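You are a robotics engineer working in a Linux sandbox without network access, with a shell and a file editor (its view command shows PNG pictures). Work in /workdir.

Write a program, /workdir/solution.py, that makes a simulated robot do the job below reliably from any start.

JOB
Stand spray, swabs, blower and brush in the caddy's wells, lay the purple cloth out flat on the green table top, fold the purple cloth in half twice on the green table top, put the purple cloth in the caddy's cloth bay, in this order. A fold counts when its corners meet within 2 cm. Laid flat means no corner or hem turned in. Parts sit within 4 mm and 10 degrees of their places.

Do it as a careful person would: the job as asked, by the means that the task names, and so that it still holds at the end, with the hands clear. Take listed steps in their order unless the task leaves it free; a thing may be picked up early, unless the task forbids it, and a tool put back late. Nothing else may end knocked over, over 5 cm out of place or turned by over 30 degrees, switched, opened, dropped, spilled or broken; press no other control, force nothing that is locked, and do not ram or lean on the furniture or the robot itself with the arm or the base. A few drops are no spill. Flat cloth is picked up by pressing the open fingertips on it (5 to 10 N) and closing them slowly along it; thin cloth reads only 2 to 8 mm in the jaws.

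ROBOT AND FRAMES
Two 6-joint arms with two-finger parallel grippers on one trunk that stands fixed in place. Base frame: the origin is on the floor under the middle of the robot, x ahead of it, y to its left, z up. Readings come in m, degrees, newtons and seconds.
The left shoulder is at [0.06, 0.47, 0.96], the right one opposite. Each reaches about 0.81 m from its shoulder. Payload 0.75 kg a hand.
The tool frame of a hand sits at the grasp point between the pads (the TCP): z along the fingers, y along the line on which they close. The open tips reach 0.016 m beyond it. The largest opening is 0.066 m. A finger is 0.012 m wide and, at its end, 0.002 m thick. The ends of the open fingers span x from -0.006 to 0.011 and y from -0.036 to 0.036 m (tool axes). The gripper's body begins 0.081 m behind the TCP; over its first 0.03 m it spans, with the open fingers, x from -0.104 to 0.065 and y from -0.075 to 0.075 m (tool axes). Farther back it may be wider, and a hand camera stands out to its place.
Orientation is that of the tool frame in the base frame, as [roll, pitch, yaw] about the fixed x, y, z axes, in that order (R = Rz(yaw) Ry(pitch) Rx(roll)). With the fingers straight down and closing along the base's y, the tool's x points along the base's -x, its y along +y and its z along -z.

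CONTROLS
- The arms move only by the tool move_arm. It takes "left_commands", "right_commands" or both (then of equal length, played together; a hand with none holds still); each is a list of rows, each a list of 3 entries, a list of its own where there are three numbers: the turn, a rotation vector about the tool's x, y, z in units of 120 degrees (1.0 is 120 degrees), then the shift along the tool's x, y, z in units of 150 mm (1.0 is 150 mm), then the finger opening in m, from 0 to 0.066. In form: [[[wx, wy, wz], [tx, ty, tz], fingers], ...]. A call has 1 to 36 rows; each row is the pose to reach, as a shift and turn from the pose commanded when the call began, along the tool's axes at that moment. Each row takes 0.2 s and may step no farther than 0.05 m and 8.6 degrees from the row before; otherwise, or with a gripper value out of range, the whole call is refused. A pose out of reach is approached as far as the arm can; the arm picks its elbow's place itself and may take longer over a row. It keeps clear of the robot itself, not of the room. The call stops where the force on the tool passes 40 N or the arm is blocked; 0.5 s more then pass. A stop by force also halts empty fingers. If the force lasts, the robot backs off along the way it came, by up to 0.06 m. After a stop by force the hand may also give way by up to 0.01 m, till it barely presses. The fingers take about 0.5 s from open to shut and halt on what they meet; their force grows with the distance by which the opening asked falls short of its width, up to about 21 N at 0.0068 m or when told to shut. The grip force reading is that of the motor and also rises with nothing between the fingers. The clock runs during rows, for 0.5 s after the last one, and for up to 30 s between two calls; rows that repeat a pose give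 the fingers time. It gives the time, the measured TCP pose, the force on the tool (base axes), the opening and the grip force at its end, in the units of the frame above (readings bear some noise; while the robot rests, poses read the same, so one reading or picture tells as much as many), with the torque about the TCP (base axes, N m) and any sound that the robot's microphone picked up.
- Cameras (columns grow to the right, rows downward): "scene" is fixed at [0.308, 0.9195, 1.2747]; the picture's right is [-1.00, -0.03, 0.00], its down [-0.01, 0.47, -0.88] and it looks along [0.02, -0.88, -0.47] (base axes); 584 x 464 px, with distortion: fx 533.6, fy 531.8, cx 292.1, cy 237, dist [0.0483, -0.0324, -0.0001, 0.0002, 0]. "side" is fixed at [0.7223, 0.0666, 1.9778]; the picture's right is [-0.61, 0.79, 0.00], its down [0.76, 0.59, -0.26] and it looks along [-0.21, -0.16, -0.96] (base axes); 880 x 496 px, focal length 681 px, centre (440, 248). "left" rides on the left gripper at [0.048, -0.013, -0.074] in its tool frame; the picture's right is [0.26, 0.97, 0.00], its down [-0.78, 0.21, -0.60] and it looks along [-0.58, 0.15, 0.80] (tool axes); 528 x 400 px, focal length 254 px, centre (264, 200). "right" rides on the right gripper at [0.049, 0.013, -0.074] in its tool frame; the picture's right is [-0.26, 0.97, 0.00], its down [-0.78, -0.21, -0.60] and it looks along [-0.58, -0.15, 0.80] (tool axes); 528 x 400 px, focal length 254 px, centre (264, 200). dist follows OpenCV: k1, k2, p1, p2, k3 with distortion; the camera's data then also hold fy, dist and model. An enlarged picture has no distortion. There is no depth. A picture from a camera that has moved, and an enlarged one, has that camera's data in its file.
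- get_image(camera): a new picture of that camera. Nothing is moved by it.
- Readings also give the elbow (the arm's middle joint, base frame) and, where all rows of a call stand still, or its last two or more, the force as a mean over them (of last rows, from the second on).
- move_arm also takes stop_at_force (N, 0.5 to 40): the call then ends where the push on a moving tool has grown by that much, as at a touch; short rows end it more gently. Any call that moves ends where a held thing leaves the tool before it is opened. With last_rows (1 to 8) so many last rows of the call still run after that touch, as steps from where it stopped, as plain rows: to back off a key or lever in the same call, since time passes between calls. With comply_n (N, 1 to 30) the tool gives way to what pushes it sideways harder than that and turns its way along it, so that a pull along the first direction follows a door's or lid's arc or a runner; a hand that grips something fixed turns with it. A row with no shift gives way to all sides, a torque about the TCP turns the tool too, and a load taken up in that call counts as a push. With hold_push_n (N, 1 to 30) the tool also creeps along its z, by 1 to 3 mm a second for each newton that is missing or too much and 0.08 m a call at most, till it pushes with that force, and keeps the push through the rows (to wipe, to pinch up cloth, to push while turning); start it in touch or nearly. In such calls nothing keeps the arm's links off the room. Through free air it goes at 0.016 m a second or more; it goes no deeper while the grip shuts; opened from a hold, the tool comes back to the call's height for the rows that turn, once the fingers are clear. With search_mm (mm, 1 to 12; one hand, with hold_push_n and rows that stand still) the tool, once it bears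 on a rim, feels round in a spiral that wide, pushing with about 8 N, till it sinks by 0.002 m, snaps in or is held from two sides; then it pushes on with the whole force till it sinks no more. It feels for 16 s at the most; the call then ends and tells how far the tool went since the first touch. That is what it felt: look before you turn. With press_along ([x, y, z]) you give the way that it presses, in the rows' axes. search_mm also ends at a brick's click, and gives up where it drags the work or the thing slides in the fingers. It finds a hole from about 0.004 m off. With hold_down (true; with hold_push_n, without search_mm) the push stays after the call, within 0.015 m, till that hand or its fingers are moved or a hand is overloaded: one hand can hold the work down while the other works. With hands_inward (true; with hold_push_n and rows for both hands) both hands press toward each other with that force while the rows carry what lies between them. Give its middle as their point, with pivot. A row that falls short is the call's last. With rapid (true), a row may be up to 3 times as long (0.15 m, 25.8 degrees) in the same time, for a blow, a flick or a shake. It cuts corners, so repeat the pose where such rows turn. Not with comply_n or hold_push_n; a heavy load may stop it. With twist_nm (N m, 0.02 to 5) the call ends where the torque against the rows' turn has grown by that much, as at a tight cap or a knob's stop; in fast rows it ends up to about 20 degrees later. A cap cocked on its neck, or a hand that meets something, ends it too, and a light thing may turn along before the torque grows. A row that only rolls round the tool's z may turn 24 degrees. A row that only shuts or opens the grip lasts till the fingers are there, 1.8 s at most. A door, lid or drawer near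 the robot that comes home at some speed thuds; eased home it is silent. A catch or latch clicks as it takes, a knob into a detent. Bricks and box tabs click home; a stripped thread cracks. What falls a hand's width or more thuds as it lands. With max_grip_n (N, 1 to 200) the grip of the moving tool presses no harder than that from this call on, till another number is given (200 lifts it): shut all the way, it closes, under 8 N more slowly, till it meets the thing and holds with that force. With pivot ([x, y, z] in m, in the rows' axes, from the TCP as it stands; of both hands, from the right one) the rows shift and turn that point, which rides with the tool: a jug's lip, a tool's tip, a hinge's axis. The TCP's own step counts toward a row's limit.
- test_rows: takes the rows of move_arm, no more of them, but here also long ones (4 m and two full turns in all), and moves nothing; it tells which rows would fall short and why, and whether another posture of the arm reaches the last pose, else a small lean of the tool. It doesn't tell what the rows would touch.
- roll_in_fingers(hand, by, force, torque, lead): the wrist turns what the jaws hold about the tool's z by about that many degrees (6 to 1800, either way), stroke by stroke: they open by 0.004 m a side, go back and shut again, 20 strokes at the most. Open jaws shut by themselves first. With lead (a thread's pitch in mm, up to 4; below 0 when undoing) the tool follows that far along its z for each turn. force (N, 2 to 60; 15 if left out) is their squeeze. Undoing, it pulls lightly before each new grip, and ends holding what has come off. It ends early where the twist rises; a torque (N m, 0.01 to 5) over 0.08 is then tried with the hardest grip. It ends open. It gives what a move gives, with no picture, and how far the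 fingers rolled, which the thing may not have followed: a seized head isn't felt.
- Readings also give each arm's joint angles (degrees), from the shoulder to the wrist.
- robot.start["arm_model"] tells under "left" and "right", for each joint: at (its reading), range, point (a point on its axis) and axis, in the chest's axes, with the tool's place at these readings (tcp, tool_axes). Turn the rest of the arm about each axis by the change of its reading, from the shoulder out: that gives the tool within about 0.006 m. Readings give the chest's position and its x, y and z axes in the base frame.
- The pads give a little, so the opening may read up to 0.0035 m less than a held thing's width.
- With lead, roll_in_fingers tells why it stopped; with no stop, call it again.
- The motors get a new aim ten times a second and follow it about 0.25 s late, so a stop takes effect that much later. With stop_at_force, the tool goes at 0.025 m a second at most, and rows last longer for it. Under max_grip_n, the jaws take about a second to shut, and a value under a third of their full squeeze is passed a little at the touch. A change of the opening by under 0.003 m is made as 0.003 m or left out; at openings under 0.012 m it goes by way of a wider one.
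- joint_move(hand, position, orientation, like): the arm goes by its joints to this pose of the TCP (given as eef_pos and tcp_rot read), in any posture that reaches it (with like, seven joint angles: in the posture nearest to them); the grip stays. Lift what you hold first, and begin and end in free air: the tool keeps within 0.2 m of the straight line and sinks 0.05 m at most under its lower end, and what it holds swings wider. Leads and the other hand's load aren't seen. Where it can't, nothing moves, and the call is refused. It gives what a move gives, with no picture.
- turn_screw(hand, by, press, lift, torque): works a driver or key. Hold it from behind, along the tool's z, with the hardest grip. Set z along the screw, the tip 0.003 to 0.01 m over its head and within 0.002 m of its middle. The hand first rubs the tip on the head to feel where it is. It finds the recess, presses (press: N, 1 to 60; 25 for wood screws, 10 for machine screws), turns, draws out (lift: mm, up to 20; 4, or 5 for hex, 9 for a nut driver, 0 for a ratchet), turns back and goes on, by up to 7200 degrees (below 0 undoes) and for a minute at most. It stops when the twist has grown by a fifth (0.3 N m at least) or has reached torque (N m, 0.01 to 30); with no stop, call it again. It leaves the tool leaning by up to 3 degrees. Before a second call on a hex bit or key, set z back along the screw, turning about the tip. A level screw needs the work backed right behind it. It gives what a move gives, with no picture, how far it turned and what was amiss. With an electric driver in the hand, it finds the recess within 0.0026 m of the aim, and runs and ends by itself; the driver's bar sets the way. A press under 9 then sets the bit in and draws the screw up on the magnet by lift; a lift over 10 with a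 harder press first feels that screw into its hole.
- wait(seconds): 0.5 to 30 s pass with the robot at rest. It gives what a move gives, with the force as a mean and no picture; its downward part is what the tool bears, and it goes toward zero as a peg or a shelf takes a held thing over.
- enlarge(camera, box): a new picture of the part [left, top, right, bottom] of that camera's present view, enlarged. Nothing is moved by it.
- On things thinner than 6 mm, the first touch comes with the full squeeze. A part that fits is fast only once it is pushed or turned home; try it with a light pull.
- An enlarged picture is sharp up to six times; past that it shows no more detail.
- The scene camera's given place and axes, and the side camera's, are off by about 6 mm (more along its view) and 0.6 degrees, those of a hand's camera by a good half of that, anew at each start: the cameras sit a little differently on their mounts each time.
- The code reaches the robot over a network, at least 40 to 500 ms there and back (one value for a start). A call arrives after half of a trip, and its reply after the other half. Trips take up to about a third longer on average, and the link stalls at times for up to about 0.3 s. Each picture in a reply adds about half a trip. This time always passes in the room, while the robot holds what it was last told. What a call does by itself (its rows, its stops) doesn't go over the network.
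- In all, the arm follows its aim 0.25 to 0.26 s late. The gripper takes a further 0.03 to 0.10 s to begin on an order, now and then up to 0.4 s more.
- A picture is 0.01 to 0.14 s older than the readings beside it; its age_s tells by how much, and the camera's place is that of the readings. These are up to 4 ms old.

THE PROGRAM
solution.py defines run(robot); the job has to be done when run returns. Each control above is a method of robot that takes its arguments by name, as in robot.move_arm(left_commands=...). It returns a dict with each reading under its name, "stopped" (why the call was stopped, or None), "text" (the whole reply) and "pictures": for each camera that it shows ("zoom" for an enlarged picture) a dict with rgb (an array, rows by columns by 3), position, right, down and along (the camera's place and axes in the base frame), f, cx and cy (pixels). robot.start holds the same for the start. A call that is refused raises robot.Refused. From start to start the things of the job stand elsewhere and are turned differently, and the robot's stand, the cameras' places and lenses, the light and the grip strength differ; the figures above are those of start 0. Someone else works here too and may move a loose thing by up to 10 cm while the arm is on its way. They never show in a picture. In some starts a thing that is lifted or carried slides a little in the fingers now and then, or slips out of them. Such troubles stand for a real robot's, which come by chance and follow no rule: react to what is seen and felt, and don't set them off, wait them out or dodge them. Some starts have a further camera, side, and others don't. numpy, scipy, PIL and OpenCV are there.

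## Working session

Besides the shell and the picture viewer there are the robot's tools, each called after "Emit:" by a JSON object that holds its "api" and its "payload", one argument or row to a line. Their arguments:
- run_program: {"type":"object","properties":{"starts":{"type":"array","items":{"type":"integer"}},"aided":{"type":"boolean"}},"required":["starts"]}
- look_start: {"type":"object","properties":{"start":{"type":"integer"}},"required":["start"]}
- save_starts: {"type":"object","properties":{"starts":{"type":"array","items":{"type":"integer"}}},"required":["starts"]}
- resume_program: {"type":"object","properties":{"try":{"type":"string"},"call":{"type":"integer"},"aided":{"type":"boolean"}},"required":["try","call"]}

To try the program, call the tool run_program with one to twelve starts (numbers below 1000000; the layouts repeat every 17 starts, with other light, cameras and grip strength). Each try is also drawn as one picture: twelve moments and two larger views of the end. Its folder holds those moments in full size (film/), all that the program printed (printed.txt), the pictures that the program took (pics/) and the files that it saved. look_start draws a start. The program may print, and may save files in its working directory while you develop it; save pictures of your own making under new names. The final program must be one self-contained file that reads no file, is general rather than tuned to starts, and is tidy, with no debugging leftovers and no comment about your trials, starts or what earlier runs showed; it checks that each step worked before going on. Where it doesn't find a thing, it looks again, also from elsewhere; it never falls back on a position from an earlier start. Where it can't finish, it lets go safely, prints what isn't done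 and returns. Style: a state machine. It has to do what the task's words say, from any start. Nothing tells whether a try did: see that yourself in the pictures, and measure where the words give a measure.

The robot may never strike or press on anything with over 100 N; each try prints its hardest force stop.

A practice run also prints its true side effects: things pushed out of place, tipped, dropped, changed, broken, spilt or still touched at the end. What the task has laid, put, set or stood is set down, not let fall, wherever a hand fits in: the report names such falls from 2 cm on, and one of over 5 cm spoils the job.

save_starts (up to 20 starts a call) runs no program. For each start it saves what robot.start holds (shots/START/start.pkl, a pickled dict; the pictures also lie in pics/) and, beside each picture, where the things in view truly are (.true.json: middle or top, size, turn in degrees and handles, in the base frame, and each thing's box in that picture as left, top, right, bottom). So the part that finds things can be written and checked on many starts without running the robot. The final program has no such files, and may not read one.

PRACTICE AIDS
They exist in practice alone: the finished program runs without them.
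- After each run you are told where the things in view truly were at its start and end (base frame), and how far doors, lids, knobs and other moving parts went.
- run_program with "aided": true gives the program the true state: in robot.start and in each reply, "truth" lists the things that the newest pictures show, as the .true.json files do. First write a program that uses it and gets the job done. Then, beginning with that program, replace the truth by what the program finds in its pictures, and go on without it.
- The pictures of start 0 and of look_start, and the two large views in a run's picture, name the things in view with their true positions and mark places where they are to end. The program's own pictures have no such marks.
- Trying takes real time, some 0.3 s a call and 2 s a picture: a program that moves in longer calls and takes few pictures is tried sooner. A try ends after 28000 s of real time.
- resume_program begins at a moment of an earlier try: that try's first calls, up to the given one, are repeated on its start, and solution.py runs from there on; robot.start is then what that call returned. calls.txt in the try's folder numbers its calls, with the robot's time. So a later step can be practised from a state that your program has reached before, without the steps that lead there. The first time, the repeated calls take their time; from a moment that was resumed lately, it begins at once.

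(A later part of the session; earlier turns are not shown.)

```bash
cd /workdir; wc -l src/*.py; cp -r src /tmp/src_ctx21; cat src/h_fold.py
```

```text
   459 src/a_core.py
   236 src/b_caddy.py
   277 src/b_things.py
   205 src/c_survey.py
   375 src/d_stock.py
   137 src/dev.py
   251 src/e_clothsight.py
   409 src/f_cloth.py
   244 src/g_spread.py
   163 src/h_fold.py
   215 src/z_job.py
  2971 total
# ------------------------------------------------------------------ folding the cloth

class Folder:
    """Folds the cloth: lifts it by its middle line, so that the halves hang alike, and draws it onto the table."""

    RIDGE = 0.038       # the opening with which a ridge is pinched up
    AROUND = 0.05       # the opening with which the closed edge is taken
    BITE = 0.034        # how far within that edge the inner fingertip starts
    HIGH = 0.17         # how high the hands hold a hanging half
    DESCENT = ((0.18, 0.16), (0.15, 0.125), (0.1, 0.08), (0.04, 0.035), (0.0, 0.014))   # way left, and height

    def __init__(self, spreader):
        self.spreader, self.hands, self.site, self.arms = spreader, spreader.hands, spreader.site, spreader.arms

    # ---- where to take hold

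    def grips(self, places, turning=0):
        """For each hand a pose on the table, with the jaws across the line between the places and a little tilted; or None."""
        line, choices = heading(places[1] - places[0]), []
        for hand, place in zip(HANDS, places):
            wrists = {yaw: wrap(yaw - self.arms[hand].bearing(place)) for yaw in (line, line + 180)}
            options = [((wrist / 300) ** 2 + (lean / 60) ** 2, turn(at(0.033 * direction(line), 0)) @ hand_axes(yaw, lean))
                       for yaw, wrist in wrists.items() if max(abs(wrist), abs(wrist + turning)) < 145
                       for lean in self.hands.LEANS]
            choices.append([(cost, tip_pose(at(place, TABLE_Z), R)) for cost, R in options
                            if self.hands.can_press(hand, [place], R, self.RIDGE)])
            if not choices[-1]:
                return None
        return self.best_pair(choices)

    def best_pair(self, choices):
        """Of each hand's choices of (cost, pose), the cheapest two that keep the hands apart; or None."""
        pairs = sorted(itertools.product(*choices), key=lambda pair: pair[0][0] + pair[1][0])
        return next(((a, b) for (_, a), (_, b) in pairs
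                     if self.hands.apart(a, b) and self.hands.apart(a, b.shifted(0.04 * UP))), None)

    @staticmethod
    def across(sheet, side, insets):
        """Two places on the line from the middle of a side to the middle of the opposite one."""
        a, b = sheet.on_side(side), sheet.on_side(side + 2)
        return np.array([a + insets[0] * unit(b - a), b + insets[1] * unit(a - b)])

    def first_grips(self, sheet, shift=0):
        for side in sheet.side_facing(direction(100)), sheet.side_facing(direction(190)):
            places = self.across(sheet, side, (0.016, 0.016)) + shift
            poses = self.grips(places, wrap(-heading(places[1] - places[0])))
            if poses:
                return poses
        return None

    def second_grips(self, sheet, shift=0):
        return self.grips(self.across(sheet, sheet.side_facing(direction(90)), (0.02, 0.024)) + shift)

    def around(self, hand, point, inward):
        """Poses with one fingertip on the table beyond a point of an edge, and the other on the layers."""
        place = point + (self.BITE - self.AROUND / 2) * inward
        tilt = turn(0.08 * np.cross(at(inward, 0), UP))
        for yaw, lean in itertools.product(heading(inward) + np.array([90, -90]), self.hands.LEANS):
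            R, wrist = tilt @ hand_axes(yaw, lean), wrap(yaw - self.arms[hand].bearing(place))
            if abs(wrist) < 145 and self.hands.can_press(hand, [place], R, self.AROUND):
                # The hands lean apart already, as they must in the bay.
                leaning = R[1, 2] - (0.6 if hand == "right" else -0.3)
                yield (wrist / 300) ** 2 + 4 * leaning ** 2, tip_pose(at(place, TABLE_Z), R)

    def last_grips(self, sheet, shift=0):
        """For each hand a pose around the near edge, the closed one; or None."""
        side = sheet.side_facing(direction(180))
        a, b = sheet.on_side(side, 0.13) + shift, sheet.on_side(side, 0.87) + shift
        return self.best_pair([list(self.around(hand, point, direction(heading(b - a) + 90)))
                               for hand, point in zip(HANDS, (a, b))])

    def slide_for(self, sheet, grips):
        """The slide that brings the grips within reach; it takes the cloth over the table's edge only if it must."""
        spreader = self.spreader
        for overhang, gap in itertools.product((-0.04, -0.03, -0.06, -0.09, -0.13, -0.01, 0.01, 0.025, 0.045), (0.026, 0.016, 0.04)):
            x = max(spreader.edge - overhang, Site.STAND_X + 0.03) - sheet.outline[:, 0].min()
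            beside = sheet.outline[:, 0] + x > self.site.caddy.pose.p[0] - Caddy.HALF[0] - 0.015
            by = np.array([x, spreader.wall - gap - sheet.outline[beside, 1].max()])
            if all(grips(sheet, by + slack) for slack in ((0, 0), (0.004, -0.004), (0, 0.003))):
                return by
        raise Trouble("the hands cannot both get to the cloth")

    def within_reach(self, sheet, grips):
        """The poses in which to take hold, after sliding the cloth nearer if need be."""
        for _ in range(3):
            poses = grips(sheet)
            if poses:
                return poses
            by = self.slide_for(sheet, grips)
            ahead = min(0.4 * ((sheet.outline - sheet.middle) @ unit(by)).max(), 0.06)
            self.hands.drag(sheet.middle + ahead * unit(by), by)
            cloth = self.hands.scan(flat=True)
            was, sheet = sheet, sheet.moved_onto(cloth, by, self.spreader.edge)
            DEV.show("   nearer", by, "misfit %.4f" % sheet.misfit); DEV.sheet(self.site, Sheet(cloth))  # DEV
            if sheet.misfit > 0.008:
                break
            if cloth.outline[:, 0].min() > self.spreader.edge and abs(cloth.area / was.area - 1) < 0.03:
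                sheet = Sheet(cloth)
        raise Trouble("the cloth could not be slid within reach")

    # ---- drawing it down

    def carry(self, marks, most=45):
        """Takes what both hands hold through marks of (the left hand's place, the heading of their line, height)."""
        a, b = (self.arms[hand].pose.tip[:2] for hand in HANDS)
        axes, span = [steeper(self.arms[hand].pose.R, most) for hand in HANDS], norm(b - a) + 0.004
        marks = [(a, heading(b - a), 0.08), (a, heading(b - a), self.HIGH)] + marks
        way = [self.hands.both_aloft([at(place + aside * direction(line), TABLE_Z + height) for aside in (0, span)],
                                     [spin(line - heading(b - a)) @ R for R in axes]) for place, line, height in marks]
        DEV.way(self, way)  # DEV
        self.hands.together(way[:2])
        DEV.snap("up", "scene"); DEV.show("   widths", [a.width for a in self.arms.values()])  # DEV
        self.hands.together(way[2:3], rest=8)
        self.hands.together(way[3:], step=0.02)
        DEV.snap("down", "scene")  # DEV
        self.hands.release(*HANDS)

    # ---- the steps

    def fold_once(self, sheet):
        """Leaves a strip that runs away from the robot, its closed edge toward the caddy."""
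        hands = self.hands
        hands.pinch_ridge(self.within_reach(sheet, self.first_grips), self.RIDGE)
        a, b = (self.arms[hand].pose.tip[:2] for hand in HANDS)
        goal = np.array([max(self.spreader.edge, Site.STAND_X + 0.07) + 0.03, self.spreader.lane])
        start, line = goal - (0, self.DESCENT[0][0]), heading(b - a)
        self.carry([(a + share * (start - a), line * (1 - share), self.HIGH) for share in (0.25, 0.5, 0.75, 1)]
                   + [(goal - (0, left), 0, height) for left, height in self.DESCENT], most=10)
        hands.middle = goal + (0.14, -0.06)

    def fold_again(self, sheet):
        """Leaves a square with its newly closed edge toward the robot."""
        hands = self.hands
        hands.pinch_ridge(self.within_reach(sheet, self.second_grips), self.RIDGE)
        goal = np.array([max(self.spreader.edge, Site.STAND_X + 0.09) + 0.068, self.spreader.lane])
        self.carry([(goal + (left, 0), -90, height) for left, height in self.DESCENT])
        hands.middle = goal + (0.05, -0.055)

    def stow(self, sheet):
        """Takes the folded cloth by its closed edge, sets its open edge down in the bay and lays it back from there."""
        hands, caddy = self.hands, self.site.caddy
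        poses = self.within_reach(sheet, self.last_grips)
        hands.pinch_ridge(poses, self.AROUND, still=direction(heading(poses[1].tip - poses[0].tip) + 90))
        aside = Caddy.BAY[1] - 0.006 + np.array([0.5, -0.5]) * hands.span()
        axes = self.arms["right"].pose.R
        far = next((x for x in (0.08, 0.07) if hands.aloft("right", caddy.pose.point([x, aside[1], 0.125]), axes).R[2, 2] < -0.4), 0.06)
        way = ((0, 0.17), (0, 0.135), (0.03, 0.11), (0.07, 0.072), (0.11, 0.04), (0.13, 0.02))
        self.carry([(caddy.pose.point([far - back, aside[0], 0])[:2], np.degrees(caddy.place[2]) - 90, height) for back, height in way])
        hands.middle = caddy.pose.point([*Caddy.BAY, 0])[:2]

    def fetch(self, cloth):
        """Takes the cloth out of the bay again and puts it on the table."""
        place = cloth.inside(self.site.caddy.pose.point([*Caddy.BAY, 0])[:2], 0.025)
        poses = (tip_pose(at(place, TABLE_Z + Caddy.FLOOR_Z), hand_axes(yaw, lean))
                 for lean in self.hands.LEANS for yaw in (-45, -70, -20))
        pose = next((pose for pose in poses if self.site.allows("left", pose.shifted(-0.013 * UP), pose.shifted(0.04 * UP))
                     and self.hands.clear(pose.shifted(0.008 * UP), self.hands.GAP)), None)
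        if pose is None:
            raise GiveUp("the cloth cannot be taken out of the caddy")
        self.site.use("left")
        self.hands.pinch("left", pose, direction(180))
        self.hands.rise(0.1, "left")
        self.spreader.put_down()
```

```bash
cd /workdir; cat src/f_cloth.py
```

```text
# ------------------------------------------------------------------ handling the cloth

class ClothHands:
    """What the hands can do with cloth: look at it, pinch, drag, smooth and carry it."""

    GAP = 0.04      # the opening with which cloth is pinched
    PUSH = 8        # how hard the fingertips press on it
    LEANS = (0, 10, -10, 20, -20, 30, -30, 37, -35, 43)
    WAYS = np.array([unit(at(direction(a), z)) for a in range(0, 360, 15) for z in (-0.7, 0.0, 0.7)])

    def __init__(self, site):
        self.site, self.rig, self.arms = site, site.rig, site.arms
        self.seen = None        # the cloth's footprint at the last scan
        self.middle = None      # where it should be now

    # ---- looking

    def overhead(self, hand, target, aside, height):
        """A pose from which the hand's camera looks down on the target between the open fingers."""
        arm = self.arms[hand]
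        line = arm.mount.R @ unit([0, 0.2, 1])
        for h, ahead in itertools.product(np.arange(height, 0.2, -0.04), (0, 0.04, 0.08)):
            eye = at(target + aside * h + (ahead, 0), TABLE_Z + h)
            for yaw in (150, 120, 90, -90, -120, -150, 0):
                R = hand_axes(arm.bearing(eye) + yaw)
                R = swing(R @ line, at(target, TABLE_Z) - eye) @ R
                pose = Pose(eye - R @ arm.mount.p, R)
                if self.site.allows(hand, pose):
                    return pose
        return None

    def locate(self, hand):
        """A rough footprint from one picture: from over the cloth's last place, else from anywhere."""
        table = self.site.table
        centre = (table.low + table.high) / 2
        places = [centre + (0, dy) for dy in (-0.14, -0.32, 0.05, 0.25)]
        for place in places if self.middle is None else [self.middle] + places:
            for _ in range(3):
                pose = self.overhead(hand, place, np.array([-0.35, 0.0]), 0.5)
                if pose is None:
                    break
                self.site.travel(hand, pose, opening=OPEN)
                rough = Footprint([self.site.look(hand)], place, 0.42, cell=0.003)
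                if not rough.found:
                    break
                if norm(rough.middle - place) < 0.07:
                    return rough
                place = rough.middle
        raise Trouble("the cloth is not to be seen")

    def look_down(self, hand, target, aside, rim):
        """An enlarged picture of a rim of points from over a target, as a list that is empty if there is none."""
        pose = self.overhead(hand, target, aside, np.clip(2.2 * np.linalg.norm(rim - target, axis=1).max(), 0.36, 0.5))
        if pose is None:
            return []
        self.site.travel(hand, pose)
        return [self.site.look(hand, np.c_[rim, np.full(len(rim), CLOTH_Z)])]

    def scan(self, flat=False, hand="right", z=CLOTH_Z):
        """The cloth's footprint, from three sides; and from more if a part of it stayed hidden."""
        self.site.use(hand)
        cloth = self.locate(hand)
        rim = cloth.rim(0.025)
        views = [self.site.look(hand, np.c_[rim, np.full(len(rim), CLOTH_Z)])]
        for side in (300, 60):
            views += self.look_down(hand, cloth.middle, 0.27 * direction(side) - (0.06, 0), rim)
        for more in (0.03, 0.05, None):
            area = cloth.middle, np.linalg.norm(rim - cloth.middle, axis=1).max() + 0.02
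            cloth = Footprint(views, *area, z=z)
            if not cloth.found:
                raise Trouble("the cloth is not to be seen")
            if len(cloth.unseen) < 6 or more is None:
                break
            rim = cloth.rim(more)
            views += self.look_down(hand, (cloth.middle + 2 * cloth.unseen[len(cloth.unseen) // 2]) / 3, np.array([-0.2, 0]), rim)
        if flat or cloth.area > 0.6 * CLOTH_SIDE ** 2:
            cloth = Footprint(cloth.registered_views(), *area, z=z)
        DEV.scanned(self.site, cloth, views)  # DEV
        self.seen, self.middle = cloth, cloth.middle
        return cloth

    def make_sure(self, hand):
        """Checks that as much of the cloth's outline as the hand's camera shows is still where it was."""
        view = self.site.look(hand)
        rims = [np.c_[rim, np.full(len(rim), self.seen.z)] for rim in map(self.seen.rim, (-0.012, 0.014))]
        shown = np.min([view.sample(~view.hidden, rim[None]) for rim in rims], 0) > 0.99
        inner, outer = (view.sample(purpleness(view), rim[None]) > 0.5 for rim in rims)
        bare = view.sample(is_green(view.rgb), rims[0][None]) > 0.5
        wrong = (shown & (bare & ~inner | outer)).sum()
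        DEV.show("      sure", hand, wrong, shown.sum())  # DEV
        if wrong > 4 + 0.3 * shown.sum():
            raise Trouble("the cloth has been moved")

    # ---- poses

    def clear(self, pose, opening):
        """Whether the hand keeps off the caddy and the things, and its body off the table."""
        skin = hand_skin(opening)
        points, body = pose.point(skin), skin[:, 2] < -0.05
        solids = [self.site.caddy, *self.site.things.values()]
        return (points[body, 2].min() > TABLE_Z + 0.012 and all(solid.gap(points[body]) > 0.008 for solid in solids)
                and all(solid.gap(points) > 0.003 for solid in solids))

    def apart(self, *poses):
        """Whether the two hands, in these poses, keep off each other and off each other's forearm."""
        skins = [pose.point(hand_skin(self.GAP)) for pose in poses]
        if ((skins[1] @ self.WAYS.T).min(0) - (skins[0] @ self.WAYS.T).max(0)).max() < 0.012:
            return False
        for arm, pose, skin in zip(self.arms.values(), poses, skins[::-1]):
            q = arm.solve(pose)
            joints = arm.chain(arm.q if q is None else q)[1]
            if np.linalg.norm(np.linspace(joints[2], joints[4], 12)[:, None] - skin, axis=2).min() < 0.06:
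                return False
        return True

    def can_press(self, hand, places, axes, gap=GAP):
        """Whether both fingertips can be pressed on the table at all of these places."""
        poses = [tip_pose(at(place, TABLE_Z + 0.005), axes) for place in places]
        return all(self.site.table.inset(pose.tip + np.outer((-gap, gap), axes[:, 1]) / 2).min() > 0.008
                   and self.clear(pose, gap)
                   and self.site.allows(hand, pose.shifted(-0.013 * UP), pose.shifted(0.04 * UP), opening=gap, margin=1.5)
                   for pose in poses)

    def levels(self, hand, places, yaw, gap=GAP):
        """The axes of this yaw with which the hand can press on the places, the steepest first."""
        return (R for R in (hand_axes(yaw, lean) for lean in self.LEANS) if self.can_press(hand, places, R, gap))

    def level_like(self, hand, places, axes, gap=GAP):
        """The axes nearest to the given ones with which the hand can press on the places, or None."""
        yaw = lean_and_yaw(axes)[1]
        options = [hand_axes(yaw + by, lean) for by in (-24, -12, 0, 12, 24) for lean in self.LEANS]
        options.sort(key=lambda R: norm(R[:, 2] - axes[:, 2]) ** 2 + 3 * norm(R[:, 1] - axes[:, 1]) ** 2)
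        return next((R for R in options if self.can_press(hand, places, R, gap)), None)

    def aloft(self, hand, tip, axes):
        """The pose with the shut fingers at a point, leaning from these axes and raised no more than is needed."""
        arm = self.arms[hand]
        way = at(direction(arm.bearing(tip) - 90), 0)
        leaning = [turn(np.radians(lean) * way) @ axes for lean in sorted(range(-32, 81, 4), key=abs)]
        leaning = [R for R in leaning if R[2, 2] < -0.15]
        poses = (tip_pose(tip + by * UP, R) for by in np.arange(0, 0.06, 0.006) for R in leaning)
        pose = next((pose for pose in poses if arm.spans(pose) and self.clear(pose, 0.0)
                     and self.site.allows(hand, pose, opening=0.0, margin=1.5)), None)
        return pose or arm.drawn_in(tip_pose(tip + max(TABLE_Z + 0.12 - tip[2], 0) * UP, leaning[-1]))

    def both_aloft(self, tips, axes):
        way = at(direction(heading(tips[1] - tips[0]) - 90), 0)
        for tilt in np.radians(np.arange(0, 41, 5)):
            poses = [self.aloft(hand, tip, turn(side * tilt * way) @ R)
                     for hand, tip, R, side in zip(HANDS, tips, axes, (1, -1))]
            if self.apart(*poses):
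                break
        return poses

    def pinches(self, hand, corner, yaws):
        """Ways to pinch a corner, given yaws with their costs, the best first: (cost, pose on the table)."""
        for cost, yaw in sorted(yaws):
            x, y = direction(yaw), direction(yaw + 90)
            place = corner.tip + sum(hem * (0.005 + (self.GAP / 2 + 0.002) * abs(y @ hem) + 0.007 * abs(x @ hem))
                                     for hem in corner.hems)
            for R in itertools.islice(self.levels(hand, [place], yaw), 4):
                yield cost + (1 - R[2, 2] ** 2) * 2, tip_pose(at(place, TABLE_Z), R)

    # ---- one hand

    def giving(self, hand):
        """The way in which the arm gives when the table pushes its fingers up. Pressed against it, they do not slide."""
        reach = self.arms[hand].pose.tip - self.arms[hand].shoulder
        return unit(UP + at(unit(reach[:2]), 0) * min(1.25 * -reach[2] / norm(reach[:2]), 0.6))

    def bear(self, hand, rows, push):
        along = -self.giving(hand) @ self.arms[hand].aim.R
        return self.rig.send({hand: rows}, hold_push_n=push, press_along=along.tolist())

    def pressing(self, hand, rows, push):
        """Plays rows of (level shift and turn, opening) while the fingertips press on the table."""
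        start = self.arms[hand].aim
        for _ in range(4):
            start = Pose(at(start.p, self.arms[hand].aim.p[2]), start.R)
            stopped = self.bear(hand, [(tip_pose(start.tip + at(move, 0), spin(sum(move[2:])) @ start.R), opening)
                                       for move, opening in rows], push)
            if not stopped:
                return
            # Cloth that shifts under the fingertips can end the call as a lost load would.
            row = re.search(r"row (\d+).*left the tool", stopped)
            if row is None:
                break
            rows = rows[min(int(row[1]), len(rows)) - 1:]
        raise Trouble(f"the {hand} hand was stopped on the cloth ({stopped})")

    def approach(self, hand, pose, opening):
        """Brings the hand over a pose on the table."""
        if norm(self.rig.aimed(hand).tip - pose.tip - 0.05 * UP) > 0.003 or self.arms[hand].opening != opening:
            self.site.travel(hand, pose.shifted(0.05 * UP), opening=opening, height=TABLE_Z + 0.1)

    def touch(self, hand, pose, opening, push, within=0.004):
        """Comes down on a pose on the table, anew if it would miss it along the jaws, and presses."""
        arm = self.arms[hand]
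        self.approach(hand, pose, opening)
        low = pose.shifted((0.003 + 0.008 * norm(pose.R[:2, 2])) * UP + 0.004 * self.giving(hand))
        arm.aim = arm.read
        self.site.move(hand, low, step=0.02)
        for _ in range(3):
            miss = low.tip - arm.pose.tip
            if abs(miss @ pose.R[:, 1]) < within and norm(miss) < max(within, 0.005):
                break
            aimed = self.rig.aimed(hand)
            again = tip_pose(aimed.tip + miss, low.R @ arm.pose.R.T @ aimed.R)
            self.site.move(hand, arm.drawn_in(again.shifted(0.035 * UP)), again, step=0.02)
        self.pressing(hand, [((0, 0), opening)] * 6, push)

    def even_out(self, hands, least):
        """Rocks tilted, pressing hands toward level until their higher fingertips bear too, or the slope is the least."""
        arms = {hand: self.arms[hand] for hand in hands}
        sides = {hand: np.sign(arm.pose.R[2, 1]) for hand, arm in arms.items()}
        axes = {hand: sides[hand] * unit(np.cross(UP, arm.pose.R[:, 1])) for hand, arm in arms.items()}
        torques = {hand: [] for hand in hands}
        for by in [0.012] + [0.005] * 20:
            self.rig.send({hand: [(tip_pose(arm.aim.tip, turn(by * axes[hand]) @ arm.aim.R), arm.opening)]
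                           for hand, arm in arms.items()})
            for hand, arm in list(arms.items()):
                torques[hand].append(-arm.torque @ axes[hand])
                if torques[hand][-1] > np.median(torques[hand]) + 3.3 * arm.opening or sides[hand] * arm.pose.R[2, 1] < least:
                    DEV.show("      level", hand, "%.4f" % arm.pose.R[2, 1], np.round(torques[hand], 2))  # DEV
                    del arms[hand]
            if not arms:
                break

    def rise(self, by, *hands):
        ways = {}
        for hand in hands:
            arm = self.arms[hand]
            relieved = self.rig.aimed(hand).shifted((0.02 if arm.pressed else 0.0) * self.giving(hand))
            ways[hand] = [arm.drawn_in(relieved), arm.drawn_in(relieved.shifted(by * UP))]
        self.rig.follow(ways, 0.025)
        for arm in map(self.arms.get, hands):
            arm.aim = arm.read

    def hover(self, *hands):
        """Raises pressing hands until their fingertips are just clear of the cloth."""
        starts = {hand: self.arms[hand].pose.tip for hand in hands}
        for by in [0.012] + [0.004] * 8:
            low = [hand for hand in hands if self.arms[hand].pose.tip[2] < starts[hand][2] + 0.0015]
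            if not low:
                break
            self.rig.follow({hand: [self.rig.aimed(hand).shifted(by * self.giving(hand))] for hand in low})

    def holds(self, hand):
        return self.arms[hand].opening == 0 and self.arms[hand].width > 0.0012

    def pinch(self, hand, pose, inward):
        """Pinches up the cloth at a pose on the table; if that fails, a little farther in."""
        for deeper in (0.0, 0.004, 0.012):
            self.touch(hand, pose.shifted(at(deeper * inward, 0)), self.GAP, self.PUSH)
            self.pressing(hand, [((0, 0), opening) for opening in np.linspace(self.GAP, 0, 4)[1:]], self.PUSH)
            self.rise(0.02, hand)
            DEV.show("   pinch", hand, pose.tip[:2].round(3), "yaw %.0f lean %.0f" % (lean_and_yaw(pose.R)[1], np.degrees(norm(lean_and_yaw(pose.R)[0]))), self.arms[hand].width)  # DEV
            if self.holds(hand):
                return
        raise Trouble(f"the {hand} hand got no hold of the cloth")

    def unpinch(self, hand, outward):
        """Lets go while pressing, which spreads the pleat again. Only the outer jaw moves."""
        jaw = self.arms[hand].pose.R[:2, 1]
        away = jaw * np.sign(jaw @ outward) / 2 + 0.1 * outward
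        self.pressing(hand, [((0, 0), 0.0)] * 6, 6)
        self.pressing(hand, [(away * w, w) for w in np.r_[np.linspace(0.014, self.GAP + 0.006, 4), self.GAP + 0.006]], 6)

    def release(self, *hands):
        """Opens shut fingers just a little, so that they push no cloth aside, and raises them."""
        shut = [hand for hand in hands if self.arms[hand].opening < 0.02]
        if shut:
            self.rig.set_fingers(dict.fromkeys(shut, 0.02), rows=2)
        self.rise(0.08, *hands)

    def pressable(self, places, yaws, gap, turning=0):
        """A hand that can press on these places, turning on the way to the last, and its axes; or None."""
        for hand in HANDS[::-1]:
            for yaw in sorted(yaws, key=lambda yaw: abs(wrap(yaw + turning / 2 - self.arms[hand].bearing(places[0])))):
                for R in self.levels(hand, places[:1], yaw, gap):
                    if self.can_press(hand, places[-1:], spin(turning) @ R, gap):
                        return hand, R
        return None

    def slide(self, hand, by, turning=0):
        """Slides and turns the cloth on which the hand presses, and lifts the hand."""
        arm = self.arms[hand]
        goal = arm.pose.tip[:2] + by
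        for angle in turning, 0:
            rest = goal - arm.pose.tip[:2]
            count = min(int(max(norm(rest) / 0.012, abs(angle) / 4)) + 1, 36)
            if norm(rest) > 0.004 or angle:
                self.pressing(hand, [(np.r_[rest, angle] * (i + 1) / count, arm.opening) for i in range(count)], 3)
        self.rise(0.04, hand)

    def drag(self, start, by, turning=0):
        """Presses on a spot of the cloth and slides it over the table, as far as one hand gets."""
        for share in (1, 0.7, 0.4):
            found = self.pressable([start, start + share * by], range(0, 360, 30), self.GAP, share * turning)
            if found:
                self.site.use(found[0])
                self.touch(found[0], tip_pose(at(start, TABLE_Z), found[1]), self.GAP, 3, within=0.01)
                self.slide(found[0], share * by, share * turning)
                self.middle = self.middle + share * by
                return
        raise Trouble("no hand gets to that part of the cloth")

    def smooth(self, place, outward):
        """One fingertip pins the cloth at a place while the other sweeps outward just over it. Returns whether it could."""
        for way in heading(outward) + np.array([0, 20, -20, 40, -40]):
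            out = direction(way)
            found = self.pressable([place + OPEN / 2 * out], (way + 90, way - 90), OPEN)
            if found and self.can_press(found[0], [place], found[1], 0.0):
                hand, R = found[0], turn(np.radians(3) * np.cross(at(out, 0), UP)) @ found[1]
                self.site.use(hand)
                self.touch(hand, tip_pose(at(place, TABLE_Z), R), 0.0, 4)
                self.pressing(hand, [(out * w / 2, w) for w in np.r_[np.linspace(0, OPEN, 9)[1:], OPEN]], 4)
                self.rise(0.04, hand)
                return True
        return False

    # ---- both hands

    def together(self, pairs, step=0.03, **options):
        """Takes both hands, with the cloth, through pairs of poses."""
        stopped = self.rig.follow({hand: [pair[i] for pair in pairs] for i, hand in enumerate(HANDS)}, step, **options)
        if stopped or not all(map(self.holds, HANDS)):
            raise Trouble(f"the cloth was not carried to the end ({stopped or 'it slipped out'})")

    def make_way(self):
        """Takes the right hand to where it waits for the left one to take hold."""
        tip = at((self.site.table.low[0] + 0.13, self.site.caddy.pose.p[1] - 0.55), TABLE_Z + 0.25)
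        self.site.travel("right", self.aloft("right", tip, hand_axes(0)))

    def part(self):
        """Takes the hands a little way from each other, and up."""
        away = at(unit((self.arms["left"].pose.tip - self.arms["right"].pose.tip)[:2]), 0)
        self.rig.follow({hand: [self.arms[hand].drawn_in(self.rig.aimed(hand).shifted(by * away + 0.02 * UP))]
                         for hand, by in zip(HANDS, (0.02, -0.07))}, 0.02)

    def gather(self, hands, width, still, push):
        """Narrows pressing hands to a width. Where `still` gives a way, their jaws on that side stay in place."""
        arms = {hand: self.arms[hand] for hand in hands}
        for _ in range(4):
            count = round((max(arm.opening for arm in arms.values()) - width) / 0.005)
            rows = {hand: [(arm.aim.shifted(at(still, 0) * (arm.opening - w) / 2), w)
                           for w in np.linspace(arm.opening, width, max(count, 0) + 1)[1:]] for hand, arm in arms.items()}
            if count < 1 or not self.rig.send(rows):
                return
            DEV.show("        cut short at", [a.width for a in self.arms.values()], [a.force for a in self.arms.values()])  # DEV
            for hand, arm in arms.items():
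                self.pressing(hand, [((0, 0), max(arm.width, width))] * 6, push)

    def shut(self, hands):
        """Shuts hands slowly. Returns those in which the cloth has wedged crosswise instead of folding."""
        for width, rows in ((0.007, 3), (0.003, 1), (0.0, 1)):
            self.rig.set_fingers(dict.fromkeys(hands, width), rows)
        DEV.moved(self, "shut"); DEV.snap("ridge")  # DEV
        return [hand for hand in hands if self.arms[hand].width > 0.0055]

    def raise_ridge(self, poses, gap, still):
        """Presses hands on their poses, gathers the cloth, and shuts them just clear of the table."""
        push, width, slope = (6, 0.017, 0.025) if norm(still) else (self.PUSH, 0.015, -0.015)
        for hand, pose in poses.items():
            self.touch(hand, pose, gap, push, within=0.0015)
        self.even_out(poses, slope)
        DEV.show("   ridge", *[(((self.arms[h].pose.tip - p.tip) * 1e3).round(1), "yaw %.0f lean %.0f slope %.3f" % (lean_and_yaw(p.R)[1], np.degrees(norm(lean_and_yaw(p.R)[0])), self.arms[h].pose.R[2, 1]), self.arms[h].force) for h, p in poses.items()]); DEV.moved(self, None)  # DEV
        self.gather(poses, width, still, push)
        DEV.moved(self, "gathered")  # DEV
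        self.hover(*poses)
        return self.shut(poses)

    def pinch_ridge(self, poses, gap, still=(0, 0)):
        """Both hands pinch at once, which raises a straight ridge between them."""
        self.make_way()
        self.approach("left", poses[0], gap)
        self.make_sure("left")
        poses = dict(zip(HANDS, poses))
        wedged = self.raise_ridge(poses, gap, still)
        if len(wedged) == 1:    # lifted by the other hand, the ridge sharpens
            DEV.show("   !! wedged 1", wedged)  # DEV
            other = HANDS[wedged[0] == "left"]
            self.rig.set_fingers({wedged[0]: 0.017}, rows=2)
            self.rig.go(other, self.rig.aimed(other).shifted(0.012 * UP), step=0.006)
            wedged = self.shut(wedged)
        if wedged:              # a wider bite on one side makes it fold elsewhere
            DEV.show("   !! wedged 2", wedged)  # DEV
            self.release(*wedged)
            wider = {hand: poses[hand].shifted(0.007 * at(still if norm(still) else poses[hand].R[:, 1], 0)) for hand in wedged}
            wedged = self.raise_ridge(wider, gap + 0.014, still)
        self.rise(0.02, *HANDS)
        if wedged or not all(map(self.holds, HANDS)):
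            raise Trouble("a hand got no proper hold of the cloth")

    def span(self):
        return norm(self.arms["left"].pose.tip - self.arms["right"].pose.tip)

    def stretch(self):
        """Draws the right hand away from the left until the cloth between them is taut. Returns their distance."""
        arm = self.arms["right"]
        for _ in range(7):
            was, away = self.span(), unit(arm.pose.tip - self.arms["left"].pose.tip)
            self.rig.send({"right": [(arm.aim, 0.0)] * 14}, hold_push_n=2, press_along=(away @ arm.aim.R).tolist())
            if self.span() < was + 0.02:
                break
        DEV.show("   stretch %.3f %.3f" % (was, self.span()))  # DEV
        for arm in self.arms.values():
            arm.aim = arm.read
        return self.span()
```

```bash
cd /workdir; cat src/z_job.py; cat exp/full.py; cat /tmp/ed.py
```

```text
# ------------------------------------------------------------------ the job

class Job:
    """The state machine. Each state is a method that returns the next state, or None at the end."""

    TIME = 4600     # the seconds that the job may take
    SLACK = 0.004   # how much a shape of the cloth may be off beyond its aim, and still be within what is asked

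    def __init__(self, robot):
        self.site = Site(Rig(robot))
        self.stocker = Stocker(self.site)
        self.hands = ClothHands(self.site)
        self.spreader = Spreader(self.hands)
        self.folder = Folder(self.spreader)
        self.name = self.near = None    # the thing that is being put away, and where it was last
        self.cloth = self.sheet = None  # the cloth as it was last seen
        self.folds = 0                  # how many folds were begun since it lay flat
        self.neat = True                # whether each shape since then was clearly within what is asked
        self.stowed = False
        self.visits = collections.Counter()

    def count(self, what, limit):
        """Gives up when the same thing has been tried too often, or too long."""
        self.visits[what] += 1
        if self.visits[what] > limit or self.time > self.TIME:
            raise GiveUp(f"too many tries to {what}")

    @property
    def time(self):
        return self.site.rig.reply["time_s"]

    @property
    def slack(self):
        """How far off a shape is put up with. It grows as the time for another try runs out."""
        return np.interp(self.time, [900, self.TIME - 1000, self.TIME - 300], [0, self.SLACK, 0.025])

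    def run(self, state):
        while state:
            DEV.state(self, state)  # DEV
            try:
                state = state()
            except GiveUp as reason:
                print("giving up:", reason)
                state = self.give_up
            except (Trouble, ArithmeticError, LookupError, ValueError) as trouble:
                print("trouble:", trouble)
                None if isinstance(trouble, Trouble) else DEV.show(_tb.format_exc())  # DEV
                state = self.recover

    def survey(self):
        self.site.survey()
        self.stocker.take_stock()
        return self.next_thing

    def next_thing(self):
        self.name = next((name for name in SHAPES if name not in self.stocker.seated), None)
        if self.name is None:
            return self.finish if self.stowed else self.inspect
        self.near = None
        return self.pick if self.name in self.site.things else self.seek

    def seek(self):
        self.count(f"find the {self.name}", 8)
        self.stocker.seek(self.name, self.near)
        return self.pick

    def pick(self):
        self.count(f"pick up the {self.name}", 9)
        thing = self.site.things[self.name]
        self.near = thing.along(0.04)
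        hand, grasp = self.stocker.plan_pick(thing)
        DEV.show("   grasp", hand, "yaw %.0f lean %.0f" % (lean_and_yaw(grasp.R)[1], np.degrees(norm(lean_and_yaw(grasp.R)[0]))))  # DEV
        return self.seat if self.stocker.pick(hand, self.name, grasp) else self.seek

    def seat(self):
        stocker = self.stocker
        for _ in range(2):
            goal = stocker.fit_to_seat(stocker.hand, stocker.held)
            if goal is None:
                break
            stocker.carry(goal)
            if stocker.seat():
                stocker.let_go()
                return self.check_seat
        return self.set_aside

    def check_seat(self):
        stocker, well = self.stocker, self.site.caddy.well(self.name)
        if stocker.is_seated(self.name, self.site.look("left")) or stocker.is_seated(self.name, stocker.glance(well)):
            stocker.seated.append(self.name)
            return self.next_thing
        self.near = well
        return self.seek

    def set_aside(self):
        """Puts the held thing down where it can be taken with a better grasp."""
        stocker = self.stocker
        near = self.site.arms[stocker.hand].pose.p
        goal = (stocker.fit_to_stand(stocker.hand, stocker.held, near)
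                or stocker.fit_to_lay(stocker.hand, stocker.held, near))
        if goal is None:
            raise GiveUp(f"there is no place to put the {self.name} down")
        self.near = goal.p
        stocker.set_down(goal)
        return self.seek

    def recover(self):
        """After a stop or a loss: goes on from what the hand now holds."""
        self.count("recover", 25)
        stocker = self.stocker
        if self.site.table is None:
            return self.survey
        if self.name is None:
            self.spreader.put_down()
            return self.check_wells if self.stowed else self.inspect
        if stocker.hand and self.site.arms[stocker.hand].width > 0.003:
            stocker.feel_and_see()
            stocker.lift(0.06)
            return self.seat
        if stocker.hand:
            self.near = self.site.arms[stocker.hand].pose.p
            stocker.hand = stocker.held = None
        for hand, arm in self.site.arms.items():
            if arm.pose.tip[2] < Site.SAFE_Z - 0.02:
                self.site.rig.go(hand, arm.drawn_in(stocker.backed_off(self.site.rig.aimed(hand), 0.12)), step=0.025)
        thing = self.site.things.get(self.name)
        if thing and norm((thing.foot - self.site.caddy.well(self.name))[:2]) < 0.01:
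            return self.check_seat
        return self.seek

    def inspect(self):
        """Looks at the cloth, and goes on from the shape that it has."""
        self.count("get the cloth into shape", 80)
        self.cloth = self.hands.scan(flat=self.folds > 0)
        self.sheet = Sheet(self.cloth)
        DEV.sheet(self.site, self.sheet)  # DEV
        if self.site.caddy.beyond_bay(self.cloth.middle[None])[0] < 0:
            return self.check_bay
        while self.folds and not self.sheet.folded(self.folds, self.slack):
            self.folds -= 1
        if self.folds:
            self.neat &= self.sheet.folded(self.folds, self.SLACK)
            return self.fold if self.folds == 1 else self.stow
        if self.spreader.rough_corners(self.sheet):
            return self.smooth
        self.neat = self.sheet.flat(self.SLACK)
        return self.fold if self.sheet.flat(self.slack) else self.spread

    def spread(self):
        self.spreader.open_out(self.cloth)
        return self.inspect

    def smooth(self):
        self.spreader.smooth(self.cloth, self.sheet)
        return self.inspect

    def fold(self):
        self.folds += 1
        (self.folder.fold_once if self.folds == 1 else self.folder.fold_again)(self.sheet)
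        return self.inspect

    def stow(self):
        self.stocker.check_caddy()
        self.folder.stow(self.sheet)
        return self.check_bay

    def check_bay(self):
        self.count("put the cloth in the bay", 6)
        self.cloth = self.hands.scan(flat=True, hand="left", z=CLOTH_Z + Caddy.FLOOR_Z)
        self.stocker.follow_caddy(self.cloth.views[0])
        self.sheet = Sheet(self.cloth)
        beyond = self.site.caddy.beyond_bay(self.cloth.outline)
        DEV.sheet(self.site, self.sheet); DEV.show("   beyond bay %.4f" % beyond.max(), self.site.caddy.place)  # DEV
        if beyond.min() > 0:
            return self.inspect
        self.stowed = self.folds == 2 and beyond.max() < 0.004 and self.sheet.folded(2, self.slack + 0.01)
        return self.check_wells if self.stowed else self.fetch

    def fetch(self):
        self.folds = 0
        self.folder.fetch(self.cloth)
        return self.inspect

    def check_wells(self):
        """Makes sure that the work with the cloth has left the four things in their wells."""
        stocker, doubtful = self.stocker, list(self.stocker.seated)
        for aside in (80, 0, 40, -40):
            wells = [self.site.caddy.well(name) for name in doubtful]
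            view = wells and stocker.glance(np.mean(wells, 0), (aside, 0))
            doubtful = [name for name in doubtful if view and not stocker.is_seated(name, view)]
        for name in doubtful:
            stocker.look_for_stray(name)
        return self.next_thing

    def finish(self):
        for hand in HANDS:
            self.site.park(hand)
        if self.stowed and not self.neat:
            print("not sure: the cloth's corners may not meet within 2 cm")
        return None

    def give_up(self):
        """Lets go safely and tells what is not done."""
        for step in self.set_aside if self.stocker.hand else self.spreader.put_down, self.finish:
                step()
        undone = [f"the {name} is not in its well" for name in SHAPES if name not in self.stocker.seated]
        undone += ["the cloth is not folded twice"] * (self.folds < 2) + ["the cloth is not in its bay"] * (not self.stowed)
        print("not done:", "; ".join(undone) or "the last check")
        return None


def run(robot):
    job = Job(robot)
    job.run(job.survey)
MINUTES=60
def print(*a,**k):
    with open('log.txt','a') as f: _bi.print(*a,file=f)
class DevJob(Job):
    def next_thing(self):
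        s=super().next_thing()
        if s==self.finish and AGAIN:
            print('FINISHED'); DEV.trail.append('FINISHED'); self.stowed=False; return self.fetch
        return s
AGAIN=True
def dev_job(robot):
    robot=Spy(robot); DEV.attach(robot); DEV.t0=_time.time(); DEV.deadline=DEV.t0+60*MINUTES; DEV.trail=[]
    DEV.fixed={c:dict({k:v for k,v in p.items() if k!='rgb'},shape=p['rgb'].shape[:2]) for c,p in robot.start['pictures'].items()}
    return robot,DevJob(robot)
def dev_state_hook(job,state):
    site=job.site
    if site.table is not None:
        DEV.centre=np.array([(site.table.low[0]+site.table.high[0])/2-.03,site.caddy.pose.p[1]-.36,.74])
        if state.__name__=='inspect' and 'inspect' not in DEV.trail: DEV.keep('state',dev_state(site))
    DEV.trail.append(state.__name__)
    print(state.__name__,job.name or '','call',DEV.calls,'t',DEV.time,'real %.1f'%((_time.time()-DEV.t0)/60))
DEV.state=dev_state_hook
def run(robot):
    robot,job=dev_job(robot); end='done'
    try: job.run(job.survey)
    except GiveUp as e: end='GIVEUP %s'%e
    except TimeUp: end='TIMEUP'
    except Exception: end='CRASH'; print(_tb.format_exc())
    cloth=[s for s in DEV.trail if s in('spread','smooth','fold','stow','recover','fetch','give_up','FINISHED')]
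    _bi.print(end,len(job.stocker.seated),' '.join(cloth),'calls',DEV.calls,'real %.0f'%((_time.time()-DEV.t0)/60)); print('END',end)
def sub(path,old,new,count=1):
    s=open(path).read(); assert old in s,(path,old); open(path,'w').write(s.replace(old,new,count))
def cut(path,start,end,new):
    s=open(path).read(); i=s.index(start); j=s.index(end,i) if end else len(s); open(path,'w').write(s[:i]+new+s[j:])
a,b,c,d,e,f,g,h,z=['/workdir/src/'+n+'.py' for n in 'a_core b_caddy c_survey d_stock e_clothsight f_cloth g_spread h_fold z_job'.split()]
```

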